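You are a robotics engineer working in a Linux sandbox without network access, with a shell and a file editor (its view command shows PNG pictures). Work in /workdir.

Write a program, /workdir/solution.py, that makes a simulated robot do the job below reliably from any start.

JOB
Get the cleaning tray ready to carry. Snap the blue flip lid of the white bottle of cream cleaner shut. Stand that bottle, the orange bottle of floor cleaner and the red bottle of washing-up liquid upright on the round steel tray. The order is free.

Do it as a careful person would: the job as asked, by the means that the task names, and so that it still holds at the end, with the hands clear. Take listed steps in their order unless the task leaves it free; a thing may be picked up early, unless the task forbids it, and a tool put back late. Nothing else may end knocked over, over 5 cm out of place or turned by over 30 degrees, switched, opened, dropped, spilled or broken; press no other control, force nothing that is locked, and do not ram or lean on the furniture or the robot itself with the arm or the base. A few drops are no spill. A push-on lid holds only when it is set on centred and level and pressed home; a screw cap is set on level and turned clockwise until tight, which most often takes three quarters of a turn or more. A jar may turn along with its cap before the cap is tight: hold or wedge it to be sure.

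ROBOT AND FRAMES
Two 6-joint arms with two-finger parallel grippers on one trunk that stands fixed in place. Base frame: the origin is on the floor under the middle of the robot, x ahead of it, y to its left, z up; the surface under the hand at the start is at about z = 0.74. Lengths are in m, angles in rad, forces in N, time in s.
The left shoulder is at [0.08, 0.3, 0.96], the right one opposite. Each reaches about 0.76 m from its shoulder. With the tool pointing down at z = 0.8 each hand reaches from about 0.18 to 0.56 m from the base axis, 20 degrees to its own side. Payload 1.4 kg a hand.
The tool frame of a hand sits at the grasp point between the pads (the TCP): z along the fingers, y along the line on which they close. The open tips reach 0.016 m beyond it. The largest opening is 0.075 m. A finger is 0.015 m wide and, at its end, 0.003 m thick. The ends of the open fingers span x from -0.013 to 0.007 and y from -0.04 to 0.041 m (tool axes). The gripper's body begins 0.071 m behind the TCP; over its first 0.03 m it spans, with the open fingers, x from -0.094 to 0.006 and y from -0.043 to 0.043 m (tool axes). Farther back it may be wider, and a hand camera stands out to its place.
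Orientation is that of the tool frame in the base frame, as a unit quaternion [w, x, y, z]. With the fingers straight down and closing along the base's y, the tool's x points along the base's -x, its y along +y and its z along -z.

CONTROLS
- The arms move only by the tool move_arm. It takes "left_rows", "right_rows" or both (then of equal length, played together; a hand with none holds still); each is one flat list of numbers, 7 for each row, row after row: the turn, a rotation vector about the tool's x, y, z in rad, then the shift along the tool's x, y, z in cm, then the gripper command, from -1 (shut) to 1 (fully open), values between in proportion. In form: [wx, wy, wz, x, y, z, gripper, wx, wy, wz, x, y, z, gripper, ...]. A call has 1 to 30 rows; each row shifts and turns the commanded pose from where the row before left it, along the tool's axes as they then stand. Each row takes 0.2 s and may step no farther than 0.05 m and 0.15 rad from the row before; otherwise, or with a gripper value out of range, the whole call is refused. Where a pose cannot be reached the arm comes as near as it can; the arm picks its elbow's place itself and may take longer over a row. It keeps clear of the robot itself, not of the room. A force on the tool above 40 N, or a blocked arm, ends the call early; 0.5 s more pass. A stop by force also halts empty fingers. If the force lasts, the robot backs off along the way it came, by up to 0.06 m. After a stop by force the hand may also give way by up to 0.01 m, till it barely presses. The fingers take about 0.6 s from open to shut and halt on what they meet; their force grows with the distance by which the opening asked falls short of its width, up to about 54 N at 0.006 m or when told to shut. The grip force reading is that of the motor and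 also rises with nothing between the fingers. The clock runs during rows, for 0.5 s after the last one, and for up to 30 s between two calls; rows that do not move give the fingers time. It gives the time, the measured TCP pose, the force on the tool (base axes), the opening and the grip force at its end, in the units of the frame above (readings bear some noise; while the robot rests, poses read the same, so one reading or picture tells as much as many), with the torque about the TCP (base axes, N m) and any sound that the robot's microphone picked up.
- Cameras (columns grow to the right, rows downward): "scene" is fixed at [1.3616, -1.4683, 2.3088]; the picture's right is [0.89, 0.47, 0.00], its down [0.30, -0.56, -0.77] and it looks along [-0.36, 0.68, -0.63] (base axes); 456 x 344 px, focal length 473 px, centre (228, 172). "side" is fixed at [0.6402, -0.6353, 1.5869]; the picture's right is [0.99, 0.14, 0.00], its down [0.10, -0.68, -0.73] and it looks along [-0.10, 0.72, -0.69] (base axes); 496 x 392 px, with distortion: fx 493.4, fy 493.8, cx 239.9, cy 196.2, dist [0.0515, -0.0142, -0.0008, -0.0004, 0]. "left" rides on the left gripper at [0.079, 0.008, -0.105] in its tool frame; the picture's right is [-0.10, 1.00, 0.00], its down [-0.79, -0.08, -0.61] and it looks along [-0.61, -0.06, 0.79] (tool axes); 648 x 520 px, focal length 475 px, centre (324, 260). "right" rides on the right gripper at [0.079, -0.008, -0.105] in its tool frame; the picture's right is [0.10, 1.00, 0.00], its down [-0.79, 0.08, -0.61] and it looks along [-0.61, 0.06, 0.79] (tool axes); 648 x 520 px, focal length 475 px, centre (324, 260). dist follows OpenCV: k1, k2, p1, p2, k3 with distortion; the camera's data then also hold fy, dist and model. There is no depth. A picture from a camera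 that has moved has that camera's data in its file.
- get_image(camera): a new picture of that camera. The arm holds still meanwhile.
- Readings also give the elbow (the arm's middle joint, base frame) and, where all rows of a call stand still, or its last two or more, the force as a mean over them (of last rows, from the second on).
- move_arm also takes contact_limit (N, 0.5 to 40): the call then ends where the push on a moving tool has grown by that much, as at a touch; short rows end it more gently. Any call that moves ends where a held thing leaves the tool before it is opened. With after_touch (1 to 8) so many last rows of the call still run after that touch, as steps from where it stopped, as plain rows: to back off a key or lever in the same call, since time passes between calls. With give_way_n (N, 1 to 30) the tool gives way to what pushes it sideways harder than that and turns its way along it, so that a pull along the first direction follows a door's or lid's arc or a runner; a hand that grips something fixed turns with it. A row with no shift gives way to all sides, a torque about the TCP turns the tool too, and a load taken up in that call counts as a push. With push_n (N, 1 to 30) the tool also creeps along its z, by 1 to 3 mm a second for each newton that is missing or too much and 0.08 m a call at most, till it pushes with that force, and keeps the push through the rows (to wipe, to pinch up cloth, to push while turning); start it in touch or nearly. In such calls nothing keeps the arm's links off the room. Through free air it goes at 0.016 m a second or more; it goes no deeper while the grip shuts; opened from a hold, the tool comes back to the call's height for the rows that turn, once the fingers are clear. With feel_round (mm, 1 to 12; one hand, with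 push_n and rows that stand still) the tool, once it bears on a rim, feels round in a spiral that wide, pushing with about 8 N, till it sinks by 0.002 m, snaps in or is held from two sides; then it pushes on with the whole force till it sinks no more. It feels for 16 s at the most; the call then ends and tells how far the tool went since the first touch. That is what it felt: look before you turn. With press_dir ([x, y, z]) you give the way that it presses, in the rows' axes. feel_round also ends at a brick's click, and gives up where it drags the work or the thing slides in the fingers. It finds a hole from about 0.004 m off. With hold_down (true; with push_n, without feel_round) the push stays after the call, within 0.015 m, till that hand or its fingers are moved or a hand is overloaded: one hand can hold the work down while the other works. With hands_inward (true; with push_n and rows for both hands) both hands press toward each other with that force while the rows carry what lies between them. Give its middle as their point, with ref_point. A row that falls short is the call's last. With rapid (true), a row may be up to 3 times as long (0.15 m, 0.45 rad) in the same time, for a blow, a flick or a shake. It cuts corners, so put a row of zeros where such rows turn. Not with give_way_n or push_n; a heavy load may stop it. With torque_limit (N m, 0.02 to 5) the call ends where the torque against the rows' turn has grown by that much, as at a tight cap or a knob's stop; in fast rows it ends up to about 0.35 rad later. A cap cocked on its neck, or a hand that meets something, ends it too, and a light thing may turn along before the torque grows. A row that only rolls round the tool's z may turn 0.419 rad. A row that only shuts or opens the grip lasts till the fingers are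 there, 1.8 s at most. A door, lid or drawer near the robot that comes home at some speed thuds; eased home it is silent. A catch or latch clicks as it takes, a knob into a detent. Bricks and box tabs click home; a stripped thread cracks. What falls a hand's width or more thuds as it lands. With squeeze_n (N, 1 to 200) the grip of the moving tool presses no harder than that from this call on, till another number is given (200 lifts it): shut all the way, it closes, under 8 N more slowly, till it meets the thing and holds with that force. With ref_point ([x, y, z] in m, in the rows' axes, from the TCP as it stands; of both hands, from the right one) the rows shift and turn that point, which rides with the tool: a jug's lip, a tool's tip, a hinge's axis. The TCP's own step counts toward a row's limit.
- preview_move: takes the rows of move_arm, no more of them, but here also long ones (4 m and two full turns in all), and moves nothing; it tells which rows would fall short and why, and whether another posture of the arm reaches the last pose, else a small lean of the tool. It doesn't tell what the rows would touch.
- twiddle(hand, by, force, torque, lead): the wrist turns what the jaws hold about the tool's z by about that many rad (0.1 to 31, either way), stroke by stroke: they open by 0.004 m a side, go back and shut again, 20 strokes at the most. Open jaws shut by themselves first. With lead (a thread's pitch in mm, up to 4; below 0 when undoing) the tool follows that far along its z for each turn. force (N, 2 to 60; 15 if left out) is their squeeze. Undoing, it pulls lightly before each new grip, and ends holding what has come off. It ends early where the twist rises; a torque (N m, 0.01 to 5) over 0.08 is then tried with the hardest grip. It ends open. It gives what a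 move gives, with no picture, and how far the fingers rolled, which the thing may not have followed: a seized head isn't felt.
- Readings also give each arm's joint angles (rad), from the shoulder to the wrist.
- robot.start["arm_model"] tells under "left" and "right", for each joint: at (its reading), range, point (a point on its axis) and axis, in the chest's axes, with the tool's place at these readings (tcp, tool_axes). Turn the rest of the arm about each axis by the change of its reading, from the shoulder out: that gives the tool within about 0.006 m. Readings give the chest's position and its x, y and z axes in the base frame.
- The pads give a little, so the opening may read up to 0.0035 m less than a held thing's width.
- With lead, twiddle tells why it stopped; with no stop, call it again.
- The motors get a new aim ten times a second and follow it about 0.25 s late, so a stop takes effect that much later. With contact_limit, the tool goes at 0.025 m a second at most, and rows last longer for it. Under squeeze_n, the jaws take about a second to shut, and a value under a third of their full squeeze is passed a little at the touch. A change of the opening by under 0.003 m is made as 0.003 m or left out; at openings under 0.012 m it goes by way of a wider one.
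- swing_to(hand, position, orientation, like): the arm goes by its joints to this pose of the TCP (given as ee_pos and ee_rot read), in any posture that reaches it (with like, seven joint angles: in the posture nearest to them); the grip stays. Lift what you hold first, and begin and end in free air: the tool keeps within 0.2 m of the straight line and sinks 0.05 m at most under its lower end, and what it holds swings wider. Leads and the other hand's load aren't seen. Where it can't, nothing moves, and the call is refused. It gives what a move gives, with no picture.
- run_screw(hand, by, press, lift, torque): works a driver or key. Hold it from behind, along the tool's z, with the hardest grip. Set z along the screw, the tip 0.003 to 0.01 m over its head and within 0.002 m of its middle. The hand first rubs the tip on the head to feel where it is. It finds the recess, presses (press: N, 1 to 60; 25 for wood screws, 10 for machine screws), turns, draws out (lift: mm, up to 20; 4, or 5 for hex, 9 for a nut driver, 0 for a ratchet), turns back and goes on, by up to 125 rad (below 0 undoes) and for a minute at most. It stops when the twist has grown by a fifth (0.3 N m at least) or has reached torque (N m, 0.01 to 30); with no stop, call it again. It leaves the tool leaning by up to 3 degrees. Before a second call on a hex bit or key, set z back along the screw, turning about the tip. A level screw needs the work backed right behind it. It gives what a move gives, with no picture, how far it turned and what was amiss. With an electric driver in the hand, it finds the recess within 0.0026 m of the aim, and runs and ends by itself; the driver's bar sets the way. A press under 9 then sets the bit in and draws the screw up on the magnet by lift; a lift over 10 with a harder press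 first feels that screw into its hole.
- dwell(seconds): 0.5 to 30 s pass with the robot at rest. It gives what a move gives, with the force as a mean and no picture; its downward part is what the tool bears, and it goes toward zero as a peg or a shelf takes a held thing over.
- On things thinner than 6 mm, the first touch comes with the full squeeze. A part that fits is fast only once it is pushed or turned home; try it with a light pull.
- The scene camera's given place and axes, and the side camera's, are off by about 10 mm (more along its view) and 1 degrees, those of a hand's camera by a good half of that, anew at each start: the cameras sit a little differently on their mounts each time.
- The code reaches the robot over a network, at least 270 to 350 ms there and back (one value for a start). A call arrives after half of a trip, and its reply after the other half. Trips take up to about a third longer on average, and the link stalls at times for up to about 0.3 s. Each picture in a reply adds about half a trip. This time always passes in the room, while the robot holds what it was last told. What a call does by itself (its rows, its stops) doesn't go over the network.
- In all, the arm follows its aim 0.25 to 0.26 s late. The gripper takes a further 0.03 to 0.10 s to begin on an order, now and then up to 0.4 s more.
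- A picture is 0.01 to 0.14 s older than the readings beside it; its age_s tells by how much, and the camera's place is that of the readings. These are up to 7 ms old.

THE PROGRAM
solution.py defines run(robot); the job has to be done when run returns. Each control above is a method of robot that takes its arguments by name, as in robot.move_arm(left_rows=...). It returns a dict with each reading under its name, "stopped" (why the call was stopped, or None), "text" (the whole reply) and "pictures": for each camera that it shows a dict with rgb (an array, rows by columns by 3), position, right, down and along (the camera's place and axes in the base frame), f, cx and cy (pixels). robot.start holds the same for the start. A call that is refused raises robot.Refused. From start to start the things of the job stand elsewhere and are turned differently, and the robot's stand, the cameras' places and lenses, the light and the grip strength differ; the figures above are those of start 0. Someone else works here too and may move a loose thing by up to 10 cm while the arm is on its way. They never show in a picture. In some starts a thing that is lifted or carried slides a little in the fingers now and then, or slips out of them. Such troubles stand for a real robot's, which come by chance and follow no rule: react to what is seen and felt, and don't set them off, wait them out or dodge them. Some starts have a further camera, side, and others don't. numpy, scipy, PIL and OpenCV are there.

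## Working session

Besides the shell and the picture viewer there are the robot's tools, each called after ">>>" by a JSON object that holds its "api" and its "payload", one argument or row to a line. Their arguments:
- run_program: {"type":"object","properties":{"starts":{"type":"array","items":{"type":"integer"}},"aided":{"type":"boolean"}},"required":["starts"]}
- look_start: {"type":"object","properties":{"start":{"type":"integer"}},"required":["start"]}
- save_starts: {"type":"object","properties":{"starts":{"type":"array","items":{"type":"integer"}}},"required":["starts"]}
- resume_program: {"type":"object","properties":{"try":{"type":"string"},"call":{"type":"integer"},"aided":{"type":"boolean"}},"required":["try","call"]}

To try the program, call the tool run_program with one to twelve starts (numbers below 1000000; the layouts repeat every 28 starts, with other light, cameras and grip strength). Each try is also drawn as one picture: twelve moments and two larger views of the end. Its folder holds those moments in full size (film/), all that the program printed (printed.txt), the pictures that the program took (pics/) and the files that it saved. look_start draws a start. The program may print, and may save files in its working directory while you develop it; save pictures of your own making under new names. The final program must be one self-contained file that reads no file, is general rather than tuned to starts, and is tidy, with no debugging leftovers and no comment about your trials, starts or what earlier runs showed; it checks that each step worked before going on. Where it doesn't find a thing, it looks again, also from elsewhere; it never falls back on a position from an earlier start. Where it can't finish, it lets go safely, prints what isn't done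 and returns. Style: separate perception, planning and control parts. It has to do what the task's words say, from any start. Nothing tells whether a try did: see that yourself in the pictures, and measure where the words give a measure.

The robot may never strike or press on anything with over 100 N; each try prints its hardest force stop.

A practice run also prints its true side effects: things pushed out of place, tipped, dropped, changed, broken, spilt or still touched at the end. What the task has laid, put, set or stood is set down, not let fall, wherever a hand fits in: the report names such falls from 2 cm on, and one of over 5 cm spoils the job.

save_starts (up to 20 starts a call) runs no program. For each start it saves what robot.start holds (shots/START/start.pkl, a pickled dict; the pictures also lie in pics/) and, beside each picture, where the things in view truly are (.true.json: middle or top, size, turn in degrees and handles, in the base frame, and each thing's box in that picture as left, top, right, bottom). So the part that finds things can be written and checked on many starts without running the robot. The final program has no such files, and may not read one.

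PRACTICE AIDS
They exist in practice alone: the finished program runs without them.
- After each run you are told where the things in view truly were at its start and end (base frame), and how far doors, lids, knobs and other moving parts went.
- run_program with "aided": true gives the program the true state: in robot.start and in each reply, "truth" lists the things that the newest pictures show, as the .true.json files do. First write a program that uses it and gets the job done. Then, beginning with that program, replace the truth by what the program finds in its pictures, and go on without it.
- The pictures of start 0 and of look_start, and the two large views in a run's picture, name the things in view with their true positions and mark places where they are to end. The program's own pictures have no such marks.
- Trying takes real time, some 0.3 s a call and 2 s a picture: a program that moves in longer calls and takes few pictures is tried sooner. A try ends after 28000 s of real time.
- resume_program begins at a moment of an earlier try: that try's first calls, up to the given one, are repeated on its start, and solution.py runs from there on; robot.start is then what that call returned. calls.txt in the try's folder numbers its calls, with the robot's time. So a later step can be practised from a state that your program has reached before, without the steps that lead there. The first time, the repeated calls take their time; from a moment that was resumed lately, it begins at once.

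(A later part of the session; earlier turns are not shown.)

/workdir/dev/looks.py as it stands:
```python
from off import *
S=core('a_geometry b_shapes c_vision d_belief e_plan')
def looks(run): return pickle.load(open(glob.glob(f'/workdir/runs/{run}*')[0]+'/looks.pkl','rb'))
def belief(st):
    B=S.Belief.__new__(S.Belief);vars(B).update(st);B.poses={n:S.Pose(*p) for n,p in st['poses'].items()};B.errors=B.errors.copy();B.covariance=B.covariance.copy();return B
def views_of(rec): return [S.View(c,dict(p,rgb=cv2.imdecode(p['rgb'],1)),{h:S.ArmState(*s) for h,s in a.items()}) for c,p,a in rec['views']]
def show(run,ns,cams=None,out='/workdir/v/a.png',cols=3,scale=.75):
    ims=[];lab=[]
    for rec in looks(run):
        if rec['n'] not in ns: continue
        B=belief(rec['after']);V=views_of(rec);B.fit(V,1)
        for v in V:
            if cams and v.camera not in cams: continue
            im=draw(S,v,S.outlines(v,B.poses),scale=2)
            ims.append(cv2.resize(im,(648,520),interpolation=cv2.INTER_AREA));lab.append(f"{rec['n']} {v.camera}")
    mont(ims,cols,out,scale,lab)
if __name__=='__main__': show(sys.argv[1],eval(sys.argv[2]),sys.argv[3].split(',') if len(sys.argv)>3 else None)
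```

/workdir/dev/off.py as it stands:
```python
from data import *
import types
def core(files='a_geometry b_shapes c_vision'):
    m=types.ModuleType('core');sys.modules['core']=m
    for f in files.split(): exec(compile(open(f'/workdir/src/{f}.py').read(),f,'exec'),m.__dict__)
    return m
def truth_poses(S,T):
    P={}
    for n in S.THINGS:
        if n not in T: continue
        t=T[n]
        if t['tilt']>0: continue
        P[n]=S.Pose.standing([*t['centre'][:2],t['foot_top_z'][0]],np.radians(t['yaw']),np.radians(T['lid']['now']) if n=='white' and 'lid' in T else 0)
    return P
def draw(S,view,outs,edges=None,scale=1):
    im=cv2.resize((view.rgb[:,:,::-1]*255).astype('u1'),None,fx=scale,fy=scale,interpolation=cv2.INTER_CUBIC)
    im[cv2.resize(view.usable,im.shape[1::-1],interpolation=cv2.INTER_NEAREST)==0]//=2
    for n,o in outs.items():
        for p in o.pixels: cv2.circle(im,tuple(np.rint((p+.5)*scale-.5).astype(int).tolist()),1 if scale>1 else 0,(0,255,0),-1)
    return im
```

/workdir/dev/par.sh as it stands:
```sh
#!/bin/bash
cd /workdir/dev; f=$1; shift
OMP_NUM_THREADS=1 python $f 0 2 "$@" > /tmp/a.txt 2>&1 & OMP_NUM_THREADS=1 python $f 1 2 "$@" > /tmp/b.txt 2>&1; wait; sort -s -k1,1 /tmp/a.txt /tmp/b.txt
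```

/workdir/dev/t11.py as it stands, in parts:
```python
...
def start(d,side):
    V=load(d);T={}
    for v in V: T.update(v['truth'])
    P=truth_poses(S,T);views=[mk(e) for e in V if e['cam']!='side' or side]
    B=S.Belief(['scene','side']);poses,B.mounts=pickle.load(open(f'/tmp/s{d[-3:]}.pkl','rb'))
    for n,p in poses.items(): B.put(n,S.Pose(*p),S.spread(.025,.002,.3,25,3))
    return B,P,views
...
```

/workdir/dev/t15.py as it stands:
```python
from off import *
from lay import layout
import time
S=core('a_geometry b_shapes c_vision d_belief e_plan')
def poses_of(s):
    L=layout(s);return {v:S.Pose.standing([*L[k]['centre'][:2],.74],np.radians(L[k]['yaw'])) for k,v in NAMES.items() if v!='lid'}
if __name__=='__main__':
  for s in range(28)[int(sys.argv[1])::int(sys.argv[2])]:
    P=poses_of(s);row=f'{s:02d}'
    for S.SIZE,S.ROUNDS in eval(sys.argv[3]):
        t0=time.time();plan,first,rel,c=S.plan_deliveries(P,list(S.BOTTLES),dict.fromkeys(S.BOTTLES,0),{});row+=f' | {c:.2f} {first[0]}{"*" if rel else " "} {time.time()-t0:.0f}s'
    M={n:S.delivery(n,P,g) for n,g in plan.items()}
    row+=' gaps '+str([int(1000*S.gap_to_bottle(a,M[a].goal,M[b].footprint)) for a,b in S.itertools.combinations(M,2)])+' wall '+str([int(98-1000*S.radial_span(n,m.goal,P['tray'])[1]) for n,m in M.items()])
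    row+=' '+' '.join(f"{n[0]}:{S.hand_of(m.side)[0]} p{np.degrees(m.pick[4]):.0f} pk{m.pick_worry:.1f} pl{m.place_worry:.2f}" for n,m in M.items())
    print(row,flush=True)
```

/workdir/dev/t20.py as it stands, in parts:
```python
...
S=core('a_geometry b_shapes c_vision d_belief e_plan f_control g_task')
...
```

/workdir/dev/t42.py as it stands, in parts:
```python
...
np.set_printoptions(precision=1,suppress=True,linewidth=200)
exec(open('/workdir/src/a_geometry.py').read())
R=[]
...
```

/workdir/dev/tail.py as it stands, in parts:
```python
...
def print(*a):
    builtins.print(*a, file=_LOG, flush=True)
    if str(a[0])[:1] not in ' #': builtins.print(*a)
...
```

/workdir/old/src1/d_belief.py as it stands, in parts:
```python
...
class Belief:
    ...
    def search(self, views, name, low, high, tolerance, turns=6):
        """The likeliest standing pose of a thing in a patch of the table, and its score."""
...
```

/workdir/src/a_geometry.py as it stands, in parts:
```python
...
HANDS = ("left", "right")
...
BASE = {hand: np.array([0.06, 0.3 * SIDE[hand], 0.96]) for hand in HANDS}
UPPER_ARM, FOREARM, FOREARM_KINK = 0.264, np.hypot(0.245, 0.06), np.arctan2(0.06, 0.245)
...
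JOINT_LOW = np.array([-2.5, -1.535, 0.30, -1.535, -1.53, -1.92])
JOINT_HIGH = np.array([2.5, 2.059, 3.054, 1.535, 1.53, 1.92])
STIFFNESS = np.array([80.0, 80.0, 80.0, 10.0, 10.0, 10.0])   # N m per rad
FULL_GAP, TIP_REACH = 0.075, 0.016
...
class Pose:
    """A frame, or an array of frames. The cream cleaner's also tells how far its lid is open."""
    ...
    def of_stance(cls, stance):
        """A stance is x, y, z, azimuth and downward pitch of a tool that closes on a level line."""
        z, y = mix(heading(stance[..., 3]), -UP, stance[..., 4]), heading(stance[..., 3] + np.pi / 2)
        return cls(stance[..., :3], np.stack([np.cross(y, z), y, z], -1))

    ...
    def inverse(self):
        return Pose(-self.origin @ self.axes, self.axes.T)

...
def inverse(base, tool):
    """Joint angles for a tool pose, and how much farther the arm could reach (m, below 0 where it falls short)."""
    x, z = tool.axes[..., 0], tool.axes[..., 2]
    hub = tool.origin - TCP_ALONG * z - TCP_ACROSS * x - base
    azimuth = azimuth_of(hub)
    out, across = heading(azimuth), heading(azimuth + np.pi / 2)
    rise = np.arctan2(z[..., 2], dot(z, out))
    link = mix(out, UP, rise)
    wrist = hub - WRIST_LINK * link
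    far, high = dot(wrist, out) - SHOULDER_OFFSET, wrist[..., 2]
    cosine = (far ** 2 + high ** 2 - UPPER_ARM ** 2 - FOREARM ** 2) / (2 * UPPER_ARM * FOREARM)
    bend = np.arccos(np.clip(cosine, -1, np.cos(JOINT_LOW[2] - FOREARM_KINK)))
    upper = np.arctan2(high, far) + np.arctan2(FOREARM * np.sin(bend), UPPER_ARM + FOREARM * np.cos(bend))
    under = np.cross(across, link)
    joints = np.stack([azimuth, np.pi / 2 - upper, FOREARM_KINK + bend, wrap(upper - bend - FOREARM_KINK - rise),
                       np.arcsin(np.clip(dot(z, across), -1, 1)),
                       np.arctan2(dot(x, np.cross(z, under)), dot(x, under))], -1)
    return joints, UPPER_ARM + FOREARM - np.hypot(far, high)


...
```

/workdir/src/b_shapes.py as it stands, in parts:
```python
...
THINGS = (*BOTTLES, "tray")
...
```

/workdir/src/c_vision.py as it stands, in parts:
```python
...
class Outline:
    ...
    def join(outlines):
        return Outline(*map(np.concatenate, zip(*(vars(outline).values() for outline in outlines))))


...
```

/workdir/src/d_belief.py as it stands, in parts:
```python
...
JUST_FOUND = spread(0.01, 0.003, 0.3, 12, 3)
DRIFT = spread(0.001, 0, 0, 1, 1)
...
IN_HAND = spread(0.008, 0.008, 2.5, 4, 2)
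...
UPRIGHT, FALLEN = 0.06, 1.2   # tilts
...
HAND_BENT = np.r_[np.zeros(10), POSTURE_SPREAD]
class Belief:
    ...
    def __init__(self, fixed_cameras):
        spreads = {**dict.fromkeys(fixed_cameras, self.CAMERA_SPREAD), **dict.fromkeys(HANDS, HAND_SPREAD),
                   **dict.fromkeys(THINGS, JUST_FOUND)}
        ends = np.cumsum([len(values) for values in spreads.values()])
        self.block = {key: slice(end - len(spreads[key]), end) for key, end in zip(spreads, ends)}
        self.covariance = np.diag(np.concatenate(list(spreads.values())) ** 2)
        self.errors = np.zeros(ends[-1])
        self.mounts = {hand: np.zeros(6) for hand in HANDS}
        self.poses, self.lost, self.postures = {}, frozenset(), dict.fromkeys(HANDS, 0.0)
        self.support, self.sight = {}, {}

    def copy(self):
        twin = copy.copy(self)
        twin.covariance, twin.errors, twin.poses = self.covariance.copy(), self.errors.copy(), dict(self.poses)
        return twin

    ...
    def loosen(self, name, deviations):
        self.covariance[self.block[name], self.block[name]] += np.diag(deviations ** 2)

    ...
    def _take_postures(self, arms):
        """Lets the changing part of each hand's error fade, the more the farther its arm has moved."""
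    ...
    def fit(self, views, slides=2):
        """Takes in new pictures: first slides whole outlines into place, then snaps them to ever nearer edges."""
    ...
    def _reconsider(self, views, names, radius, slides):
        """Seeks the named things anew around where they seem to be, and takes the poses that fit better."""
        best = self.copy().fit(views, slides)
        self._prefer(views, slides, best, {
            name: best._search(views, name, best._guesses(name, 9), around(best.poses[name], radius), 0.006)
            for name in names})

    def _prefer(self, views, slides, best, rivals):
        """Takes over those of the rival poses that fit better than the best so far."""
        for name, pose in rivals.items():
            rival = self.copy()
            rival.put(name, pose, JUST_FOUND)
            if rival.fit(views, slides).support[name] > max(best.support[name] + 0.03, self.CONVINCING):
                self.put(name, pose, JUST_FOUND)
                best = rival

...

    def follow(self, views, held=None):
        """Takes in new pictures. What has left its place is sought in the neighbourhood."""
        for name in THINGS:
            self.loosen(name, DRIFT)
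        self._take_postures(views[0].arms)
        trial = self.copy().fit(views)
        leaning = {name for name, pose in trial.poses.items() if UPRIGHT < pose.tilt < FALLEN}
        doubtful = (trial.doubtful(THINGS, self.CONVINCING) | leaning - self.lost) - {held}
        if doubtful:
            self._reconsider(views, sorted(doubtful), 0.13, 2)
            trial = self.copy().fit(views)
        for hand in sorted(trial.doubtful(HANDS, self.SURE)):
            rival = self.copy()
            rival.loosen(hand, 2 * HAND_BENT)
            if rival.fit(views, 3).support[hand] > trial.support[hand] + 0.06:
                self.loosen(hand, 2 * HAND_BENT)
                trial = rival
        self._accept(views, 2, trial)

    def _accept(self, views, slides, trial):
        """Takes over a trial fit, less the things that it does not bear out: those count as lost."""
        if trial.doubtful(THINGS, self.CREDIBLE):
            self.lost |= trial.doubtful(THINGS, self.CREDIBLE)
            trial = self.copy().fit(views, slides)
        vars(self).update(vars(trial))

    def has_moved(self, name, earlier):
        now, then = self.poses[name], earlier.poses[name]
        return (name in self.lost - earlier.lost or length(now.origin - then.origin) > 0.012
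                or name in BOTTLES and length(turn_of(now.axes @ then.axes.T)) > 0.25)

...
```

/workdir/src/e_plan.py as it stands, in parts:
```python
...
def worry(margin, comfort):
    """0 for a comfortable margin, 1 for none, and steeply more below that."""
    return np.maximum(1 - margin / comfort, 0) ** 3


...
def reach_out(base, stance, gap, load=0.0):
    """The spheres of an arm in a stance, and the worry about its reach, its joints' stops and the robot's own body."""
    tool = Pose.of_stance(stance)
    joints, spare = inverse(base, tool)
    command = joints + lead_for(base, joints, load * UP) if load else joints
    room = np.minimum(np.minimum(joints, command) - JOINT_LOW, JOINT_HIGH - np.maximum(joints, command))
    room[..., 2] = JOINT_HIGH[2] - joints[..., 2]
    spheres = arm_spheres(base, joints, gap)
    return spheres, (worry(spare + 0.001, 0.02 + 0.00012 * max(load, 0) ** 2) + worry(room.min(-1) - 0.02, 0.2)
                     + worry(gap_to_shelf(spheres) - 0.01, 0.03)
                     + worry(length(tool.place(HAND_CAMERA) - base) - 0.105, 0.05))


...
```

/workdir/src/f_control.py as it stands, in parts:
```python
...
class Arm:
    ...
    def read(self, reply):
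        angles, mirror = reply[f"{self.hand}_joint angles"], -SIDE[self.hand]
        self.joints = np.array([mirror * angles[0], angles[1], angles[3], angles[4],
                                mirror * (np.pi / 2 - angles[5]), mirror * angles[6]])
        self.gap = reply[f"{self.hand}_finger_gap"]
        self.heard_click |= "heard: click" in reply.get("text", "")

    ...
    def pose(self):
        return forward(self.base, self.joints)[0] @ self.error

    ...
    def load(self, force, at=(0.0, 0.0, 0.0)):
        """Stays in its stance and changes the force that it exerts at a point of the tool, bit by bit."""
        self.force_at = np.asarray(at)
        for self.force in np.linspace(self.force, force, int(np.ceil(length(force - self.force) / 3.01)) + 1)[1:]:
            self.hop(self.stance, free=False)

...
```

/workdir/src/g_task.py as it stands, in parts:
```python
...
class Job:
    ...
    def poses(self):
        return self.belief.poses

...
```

```bash
cd /workdir/dev && cat t20.py; cat > t43.py <<'EOF'
"""the stretch that the logged plans asked for"""
from looks import *
import re
for d in sorted(glob.glob('/workdir/runs/042_*')+glob.glob('/workdir/runs/03[01]_*')+glob.glob('/workdir/runs/028_*')):
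    row=[]
    for l in open(d+'/log.txt'):
        m=re.search(r'transfer (\w+) (\w+) pick \[(.*?)\] place \[(.*?)\]',l)
        if m:
            s=[S.inverse(S.BASE[m[2]],S.Pose.of_stance(np.array(m[k].split(),float)))[1]*1000 for k in(3,4)]
            row.append(f"{m[1][0]}{m[2][0]} {s[0]:.0f}>{s[1]:.0f}")
    q=[s['q'][2] for s in pickle.load(open(d+'/swings.pkl','rb'))]
    if min(q)<.6:print(int(d.split('start')[1])%28,d[-12:],round(min(q),2),' | '.join(row))
EOF
python t43.py | sort -n
```

```text
"""kinematic dry run of the whole job on true layouts"""
from off import *
from t15 import poses_of
import time
S=core('a_geometry b_shapes c_vision d_belief e_plan f_control g_task')
np.set_printoptions(precision=2,suppress=True,linewidth=200)
class A(S.Arm):
    def __init__(s,hand): s.hand=hand;s.base=S.BASE[hand];s.hold=None;s.gap=.075;s.miss=0;s.stance=S.lookout(hand,.6);s.force=np.zeros(3);s.force_at=np.zeros(3);s.n=0;s.error=None
    def hop(s,st,free=True): s.stance=st;s.n+=1;s.heard_click=True
    pose=property(lambda s:S.Pose.of_stance(s.stance))
    joints=property(lambda s:S.inverse(s.base,s.pose)[0])
    def set_fingers(s,g): s.gap=g if g else (S.BOTTLES[s.want].grip_width if s.want else 0)
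class J(S.Job):
    def __init__(s,P):
        s.arms={h:A(h) for h in S.HANDS};s.fixed=();s.belief=S.Belief(());s.belief.poses=P;s.worktop=S.Worktop(P);s.log=[]
        s.slots,s.relays={},dict.fromkeys(S.BOTTLES,0);s.lid_shut=False;s.surveys=0;s.failures=[]
        for a in s.arms.values():a.want=None
    def rise(s,a):pass
    def survey(s,*a):pass
    def look(s,*c):
        for a in s.arms.values():
            if a.hold:s.poses[a.hold.name]=a.pose@a.hold.grip
        return []
    def take(s,arm,m):
        arm.want=m.name;s.log.append(f'\n   {m.name} {arm.hand} {"relay" if m.goal.origin[2]<.742 else ""} w{m.taking_worry:.2f}/{m.place_worry:.2f}');super().take(arm,m);arm.want=None
    def way(s,arm,goal):
        W=S.Way(arm.hand,arm.gap,s.poses,s.arms[S.OTHER[arm.hand]].stance,s.worktop,arm.hold and arm.hold.name);t=time.time();st=W.plan(arm.stance,goal)
        full=np.vstack([arm.stance,st]);fine=np.vstack([np.linspace(a,b,5) for a,b in zip(full,full[1:])]);_,cl,sr=W._survey(fine)
        el=S.inverse(arm.base,S.Pose.of_stance(st))[0][:,2].min()
        s.worst.append((cl.min()*1000,sr.max(),el if arm.hold else 9,(st[:,2].max()-.74-S.BOTTLES[arm.hold.name].grip_height)*1000 if arm.hold else 0))
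        s.log.append(f"[{'H' if arm.hold else ''}{len(st)} c{cl.min()*1000:.0f} s{sr.max():.1f}"+(f" e{el:.2f} z{s.worst[-1][3]:.0f}" if arm.hold else '')+']');return st
if __name__=='__main__':
  for k in eval(sys.argv[3])[int(sys.argv[1])::int(sys.argv[2])]:
    P={n:S.Pose(p.origin,p.axes,S.LID_AJAR*(n=='white')) for n,p in poses_of(k%28).items()}
    j=J(P);j.worst=[];t=time.time();msgs=[];S.print=lambda *a:msgs.append(a[0]);j.do();w=np.array(j.worst)
    print(f'{k:03d}',msgs,f'relays {sum(j.relays.values())} clear {w[:,0].min():.0f} strain {w[:,1].max():.2f} elbow {w[:,2].min():.2f} lift {w[:,3].max():.0f} hops {sum(a.n for a in j.arms.values())} {time.time()-t:.0f}s',*(j.log if len(sys.argv)>4 else []),flush=True)
1 042_start309 0.55 wr 271>12 | or 128>12 | rl 21>204 | rl 22>201 | rr 86>26
2 042_start310 0.27 ol 213>13 | rl 328>15 | wl 82>26
16 /028_start16 0.56 ol 258>14 | rl 279>14 | wl 22>54 | ol 205>13
18 /028_start18 0.52 or 172>12 | wl 106>15 | wl 119>16 | rr 22>25
19 /028_start19 0.59 wl 155>21 | rl 54>25 | or 31>32 | or 31>32 | or 31>32 | or 31>32
19 /030_start19 0.52 
19 031_start215 0.33 wr 286>19 | or 51>45 | rl 158>22
21 /028_start21 0.29 wr 223>39 | or 17>79 | or 30>75 | rl 21>113 | rl 20>115 | rl 21>115 | rl 21>116 | rl 20>115 | rl 19>116 | rl 18>116
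21 031_start217 0.3 wr 206>25 | wr 130>34 | or 10>50 | or 21>63 | rl 19>163 | rr 34>87
21 042_start301 0.29 wr 177>29 | or 9>40 | or 21>31 | or 39>31 | rl 21>210 | rr 132>97
23 /028_start23 0.36 wr 260>11 | rl 278>22 | ol 200>12
23 042_start303 0.39 wr 332>23 | ol 218>11 | rr 28>13
24 031_start220 0.53 wr 22>127 | rl 383>17 | rl 327>15 | wl 158>29 | wl 166>29 | ol 94>19
24 042_start304 0.52 ol 46>18 | rl 323>17 | wr 23>194 | wl 114>41
27 031_start223 0.31 or 327>22 | wr 298>16 | rr 34>26
27 042_start307 0.34 wr 327>19 | or 327>20 | rr 35>25
```

```bash
cd /workdir && cat > /tmp/ed.py <<'EOF'
def sub(f, a, b):
    s = open('src/' + f).read()
    assert s.count(a) == 1, (f, a, s.count(a))
    open('src/' + f, 'w').write(s.replace(a, b))
def between(f, a, b, new):
    s = open('src/' + f).read()
    i, j = s.index(a), s.index(b)
    assert s.count(a) == 1 and i < j
    open('src/' + f, 'w').write(s[:i] + new + s[j:])
sub('a_geometry.py', 'STIFFNESS = ', 'STRAIGHTEST_ELBOW = 0.55   # a straighter one adds next to no reach, and leaves the hand\'s height unsteady\nSTIFFNESS = ')
sub('a_geometry.py', 'np.cos(JOINT_LOW[2] - FOREARM_KINK)', 'np.cos(STRAIGHTEST_ELBOW - FOREARM_KINK)')
sub('e_plan.py', 'worry(spare + 0.001, 0.02 + 0.00012', 'worry(spare, 0.024 + 0.00012')
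sub('d_belief.py', '''        self.support, self.sight = {}, {}
''', '''        self.support, self.sight = {}, {}
        self.unsettled = {}   # things that were seen to have moved: in how many more pictures they are sought anew
''')
sub('d_belief.py', '''            if rival.fit(views, slides).support[name] > max(best.support[name] + 0.03, self.CONVINCING):
''', '''            support = rival.fit(views, slides).support[name]
            if support > max(best.support[name] + 0.03, self.CONVINCING) and rival.sight[name] > 60:
''')
between('d_belief.py', '    def follow(', '    def _accept(', '''    def follow(self, views, held=None):
        """Takes in new pictures. What has left its place is sought in the neighbourhood."""
        earlier = self.copy()
        for name in THINGS:
            self.loosen(name, JUST_FOUND if name in self.unsettled else DRIFT)
        self._take_postures(views[0].arms)
        trial = self.copy().fit(views)
        restless = {name for name, pose in trial.poses.items()
                    if name in self.unsettled or trial.has_moved(name, earlier) or UPRIGHT < pose.tilt < FALLEN}
        doubtful = (trial.doubtful(THINGS, self.CONVINCING) | restless - self.lost) - {held}
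        if doubtful:
            self._reconsider(views, sorted(doubtful), 0.13, 2)
            trial = self.copy().fit(views)
        for key in sorted(trial.doubtful([*HANDS, held] if held else HANDS, self.SURE)):
            rival, looser = self.copy(), 3 * IN_HAND if key == held else 2 * HAND_BENT
            rival.loosen(key, looser)
            if rival.fit(views, 3).support[key] > trial.support[key] + 0.06:
                self.loosen(key, looser)
                trial = rival
        self._accept(views, 2, trial)
        self.unsettled = {**{name: count - 1 for name, count in self.unsettled.items() if count > 1},
                          **{name: 3 for name in THINGS if name != held and self.has_moved(name, earlier)}}

''')
s=open('dev/looks.py').read()
s=s.replace("vars(B).update(st);","B.unsettled={};vars(B).update(st);")
open('dev/looks.py','w').write(s)
EOF
python /tmp/ed.py && cd dev && timeout 575 ./par.sh t39.py 1 25
```

```text
(no output)
```

```bash
cd /workdir/dev; sleep 60; pgrep -f t39.py; cat /tmp/a.txt /tmp/b.txt
```

```text
300 198 orange 0.069 noside 2:lost 0.000 y0.27 0.00/0  []
304 266 white 0.039 noside 3:rough 0.016 y0.41 0.51/159 | 3:rough 0.014 y0.13 0.66/99 | 2:rough 0.013 y0.06 0.69/85  []
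304 189 red 0.033 noside 2:found 0.001 y0.06 0.49/117 | 3:rough 0.001 y0.58 0.53/115 | 3:rough 0.001 y0.55 0.55/112  []
304 256 white 0.069 noside 3:found 0.006 y0.00 0.68/149 | 3:found 0.004 y0.00 0.65/166 | 3:rough 0.005 y0.22 0.67/107  []
304 166 white 0.033 noside 3:rough 0.010 y0.06 0.63/133 | 3:rough 0.010 y0.10 0.66/108 | 2:rough 0.009 y0.11 0.67/82  []
304 69 red 0.045 noside 3:found 0.001 y0.01 0.58/202 | 2:rough 0.002 y0.61 0.53/114 | 2:rough 0.002 y0.59 0.53/114  []
301 569 white 0.024  4:found 0.000 y0.00 0.65/367 | 4:found 0.000 y0.01 0.65/369 | 4:found 0.001 y0.00 0.66/389  ['red']
301 591 tray 0.065 noside 3:lost 0.000 y0.00 0.00/0  ['red']
301 538 red 0.054 noside 2:found 0.006 y0.12 0.63/207 | 2:rough 0.009 y0.05 0.64/199 | 2:rough 0.011 y0.04 0.52/220  []
301 576 tray 0.063 noside 3:found 0.002 y0.00 0.73/183 | 3:found 0.001 y0.00 0.71/183 | 3:found 0.001 y0.00 0.73/183  ['red']
303 360 tray 0.021 noside 3:lost 0.000 y0.00 0.00/0  []
303 419 white 0.060 noside 2:found 0.006 y0.01 0.83/126 | 2:found 0.007 y0.02 0.83/126 | 2:rough 0.008 y0.02 0.84/127  []
309 407 orange 0.079 noside 2:rough 0.006 y1.25 0.43/105 | 2:rough 0.007 y1.15 0.45/107 | 3:rough 0.005 y0.30 0.56/167  []
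309 422 white 0.025  4:rough 0.003 y0.59 0.70/147 | 4:rough 0.001 y0.47 0.72/147 | 4:rough 0.003 y0.36 0.74/150  []
309 412 white 0.099  3:rough 0.006 y0.51 0.77/132 | 4:rough 0.001 y0.45 0.72/147 | 4:rough 0.002 y0.34 0.73/149  []
```

```bash
cd /workdir; for f in runs/*/log.txt; do echo "$(echo $f | cut -d/ -f2 | cut -c1-3) $(grep -m1 -o 'look s[a-z]*' $f)"; done | sort | uniq -c | awk '$4!=""'; python - <<'EOF'
import pickle,glob
print([(d.split('/')[1], 'side' in pickle.load(open(d,'rb'))['pictures']) for d in sorted(glob.glob('shots/*/start.pkl')) if 'side' not in pickle.load(open(d,'rb'))['pictures']], len(glob.glob('shots/*/start.pkl')))
EOF
```

```text
     12 025 look sdlr
      4 027 look sdlr
     12 028 look sdlr
      2 029 look sdlr
      8 030 look sdlr
     12 031 look sdlr
     12 032 look sdlr
      1 033 look sdlr
      1 034 look sdlr
      1 035 look sdlr
      1 036 look sdlr
      1 037 look sdlr
      1 038 look sdlr
      1 039 look sdlr
      1 040 look sdlr
      1 041 look sdlr
     12 042 look sdlr
     12 043 look sdlr
[] 40
```

```bash
cd /workdir && ls && cat build.sh && wc -l src/*.py && ls dev
```

```text
__pycache__
build.sh
dev
last.sh
mont.py
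old
pics
rep.py
runs
shots
solution.py
src
start0
tab.py
v
#!/bin/bash
cd /workdir; cat src/[a-g]_*.py > solution.py; [ "$1" = final ] || cat dev/tail.py ${1:+dev/$1} >> solution.py; python -m py_compile solution.py && wc -l solution.py
  157 src/a_geometry.py
  122 src/b_shapes.py
  323 src/c_vision.py
  295 src/d_belief.py
  522 src/e_plan.py
  115 src/f_control.py
  391 src/g_task.py
 1925 total
blk.py
camfit.py
cams.pkl
ctl.py
ctl2.py
d_old.py
data.py
dx.py
fallen
fr.py
kin.py
kin2.py
lay.py
looks.py
mock.py
off.py
p1.py
p10.py
p11.py
p2.py
p3.py
p4.py
p5.py
p6.py
p7.py
p8.py
p9.py
par.sh
px.py
replay.py
rx.py
shapefit.py
t1.py
t10.py
t11.py
t12.py
t13.py
t14.py
t15.py
t16.py
t17.py
t18.py
t19.py
t2.py
t20.py
t21.py
t22.py
t23.py
t24.py
t25.py
t26.py
t27.py
t28.py
t29.py
t3.py
t30.py
t31.py
t32.py
t33.py
t34.py
t35.py
t36.py
t37.py
t38.py
t39.py
t4.py
t40.py
t41.py
t42.py
t43.py
t5.py
t6.py
t7.py
t8.py
t9.py
tail.py
x1.py
```

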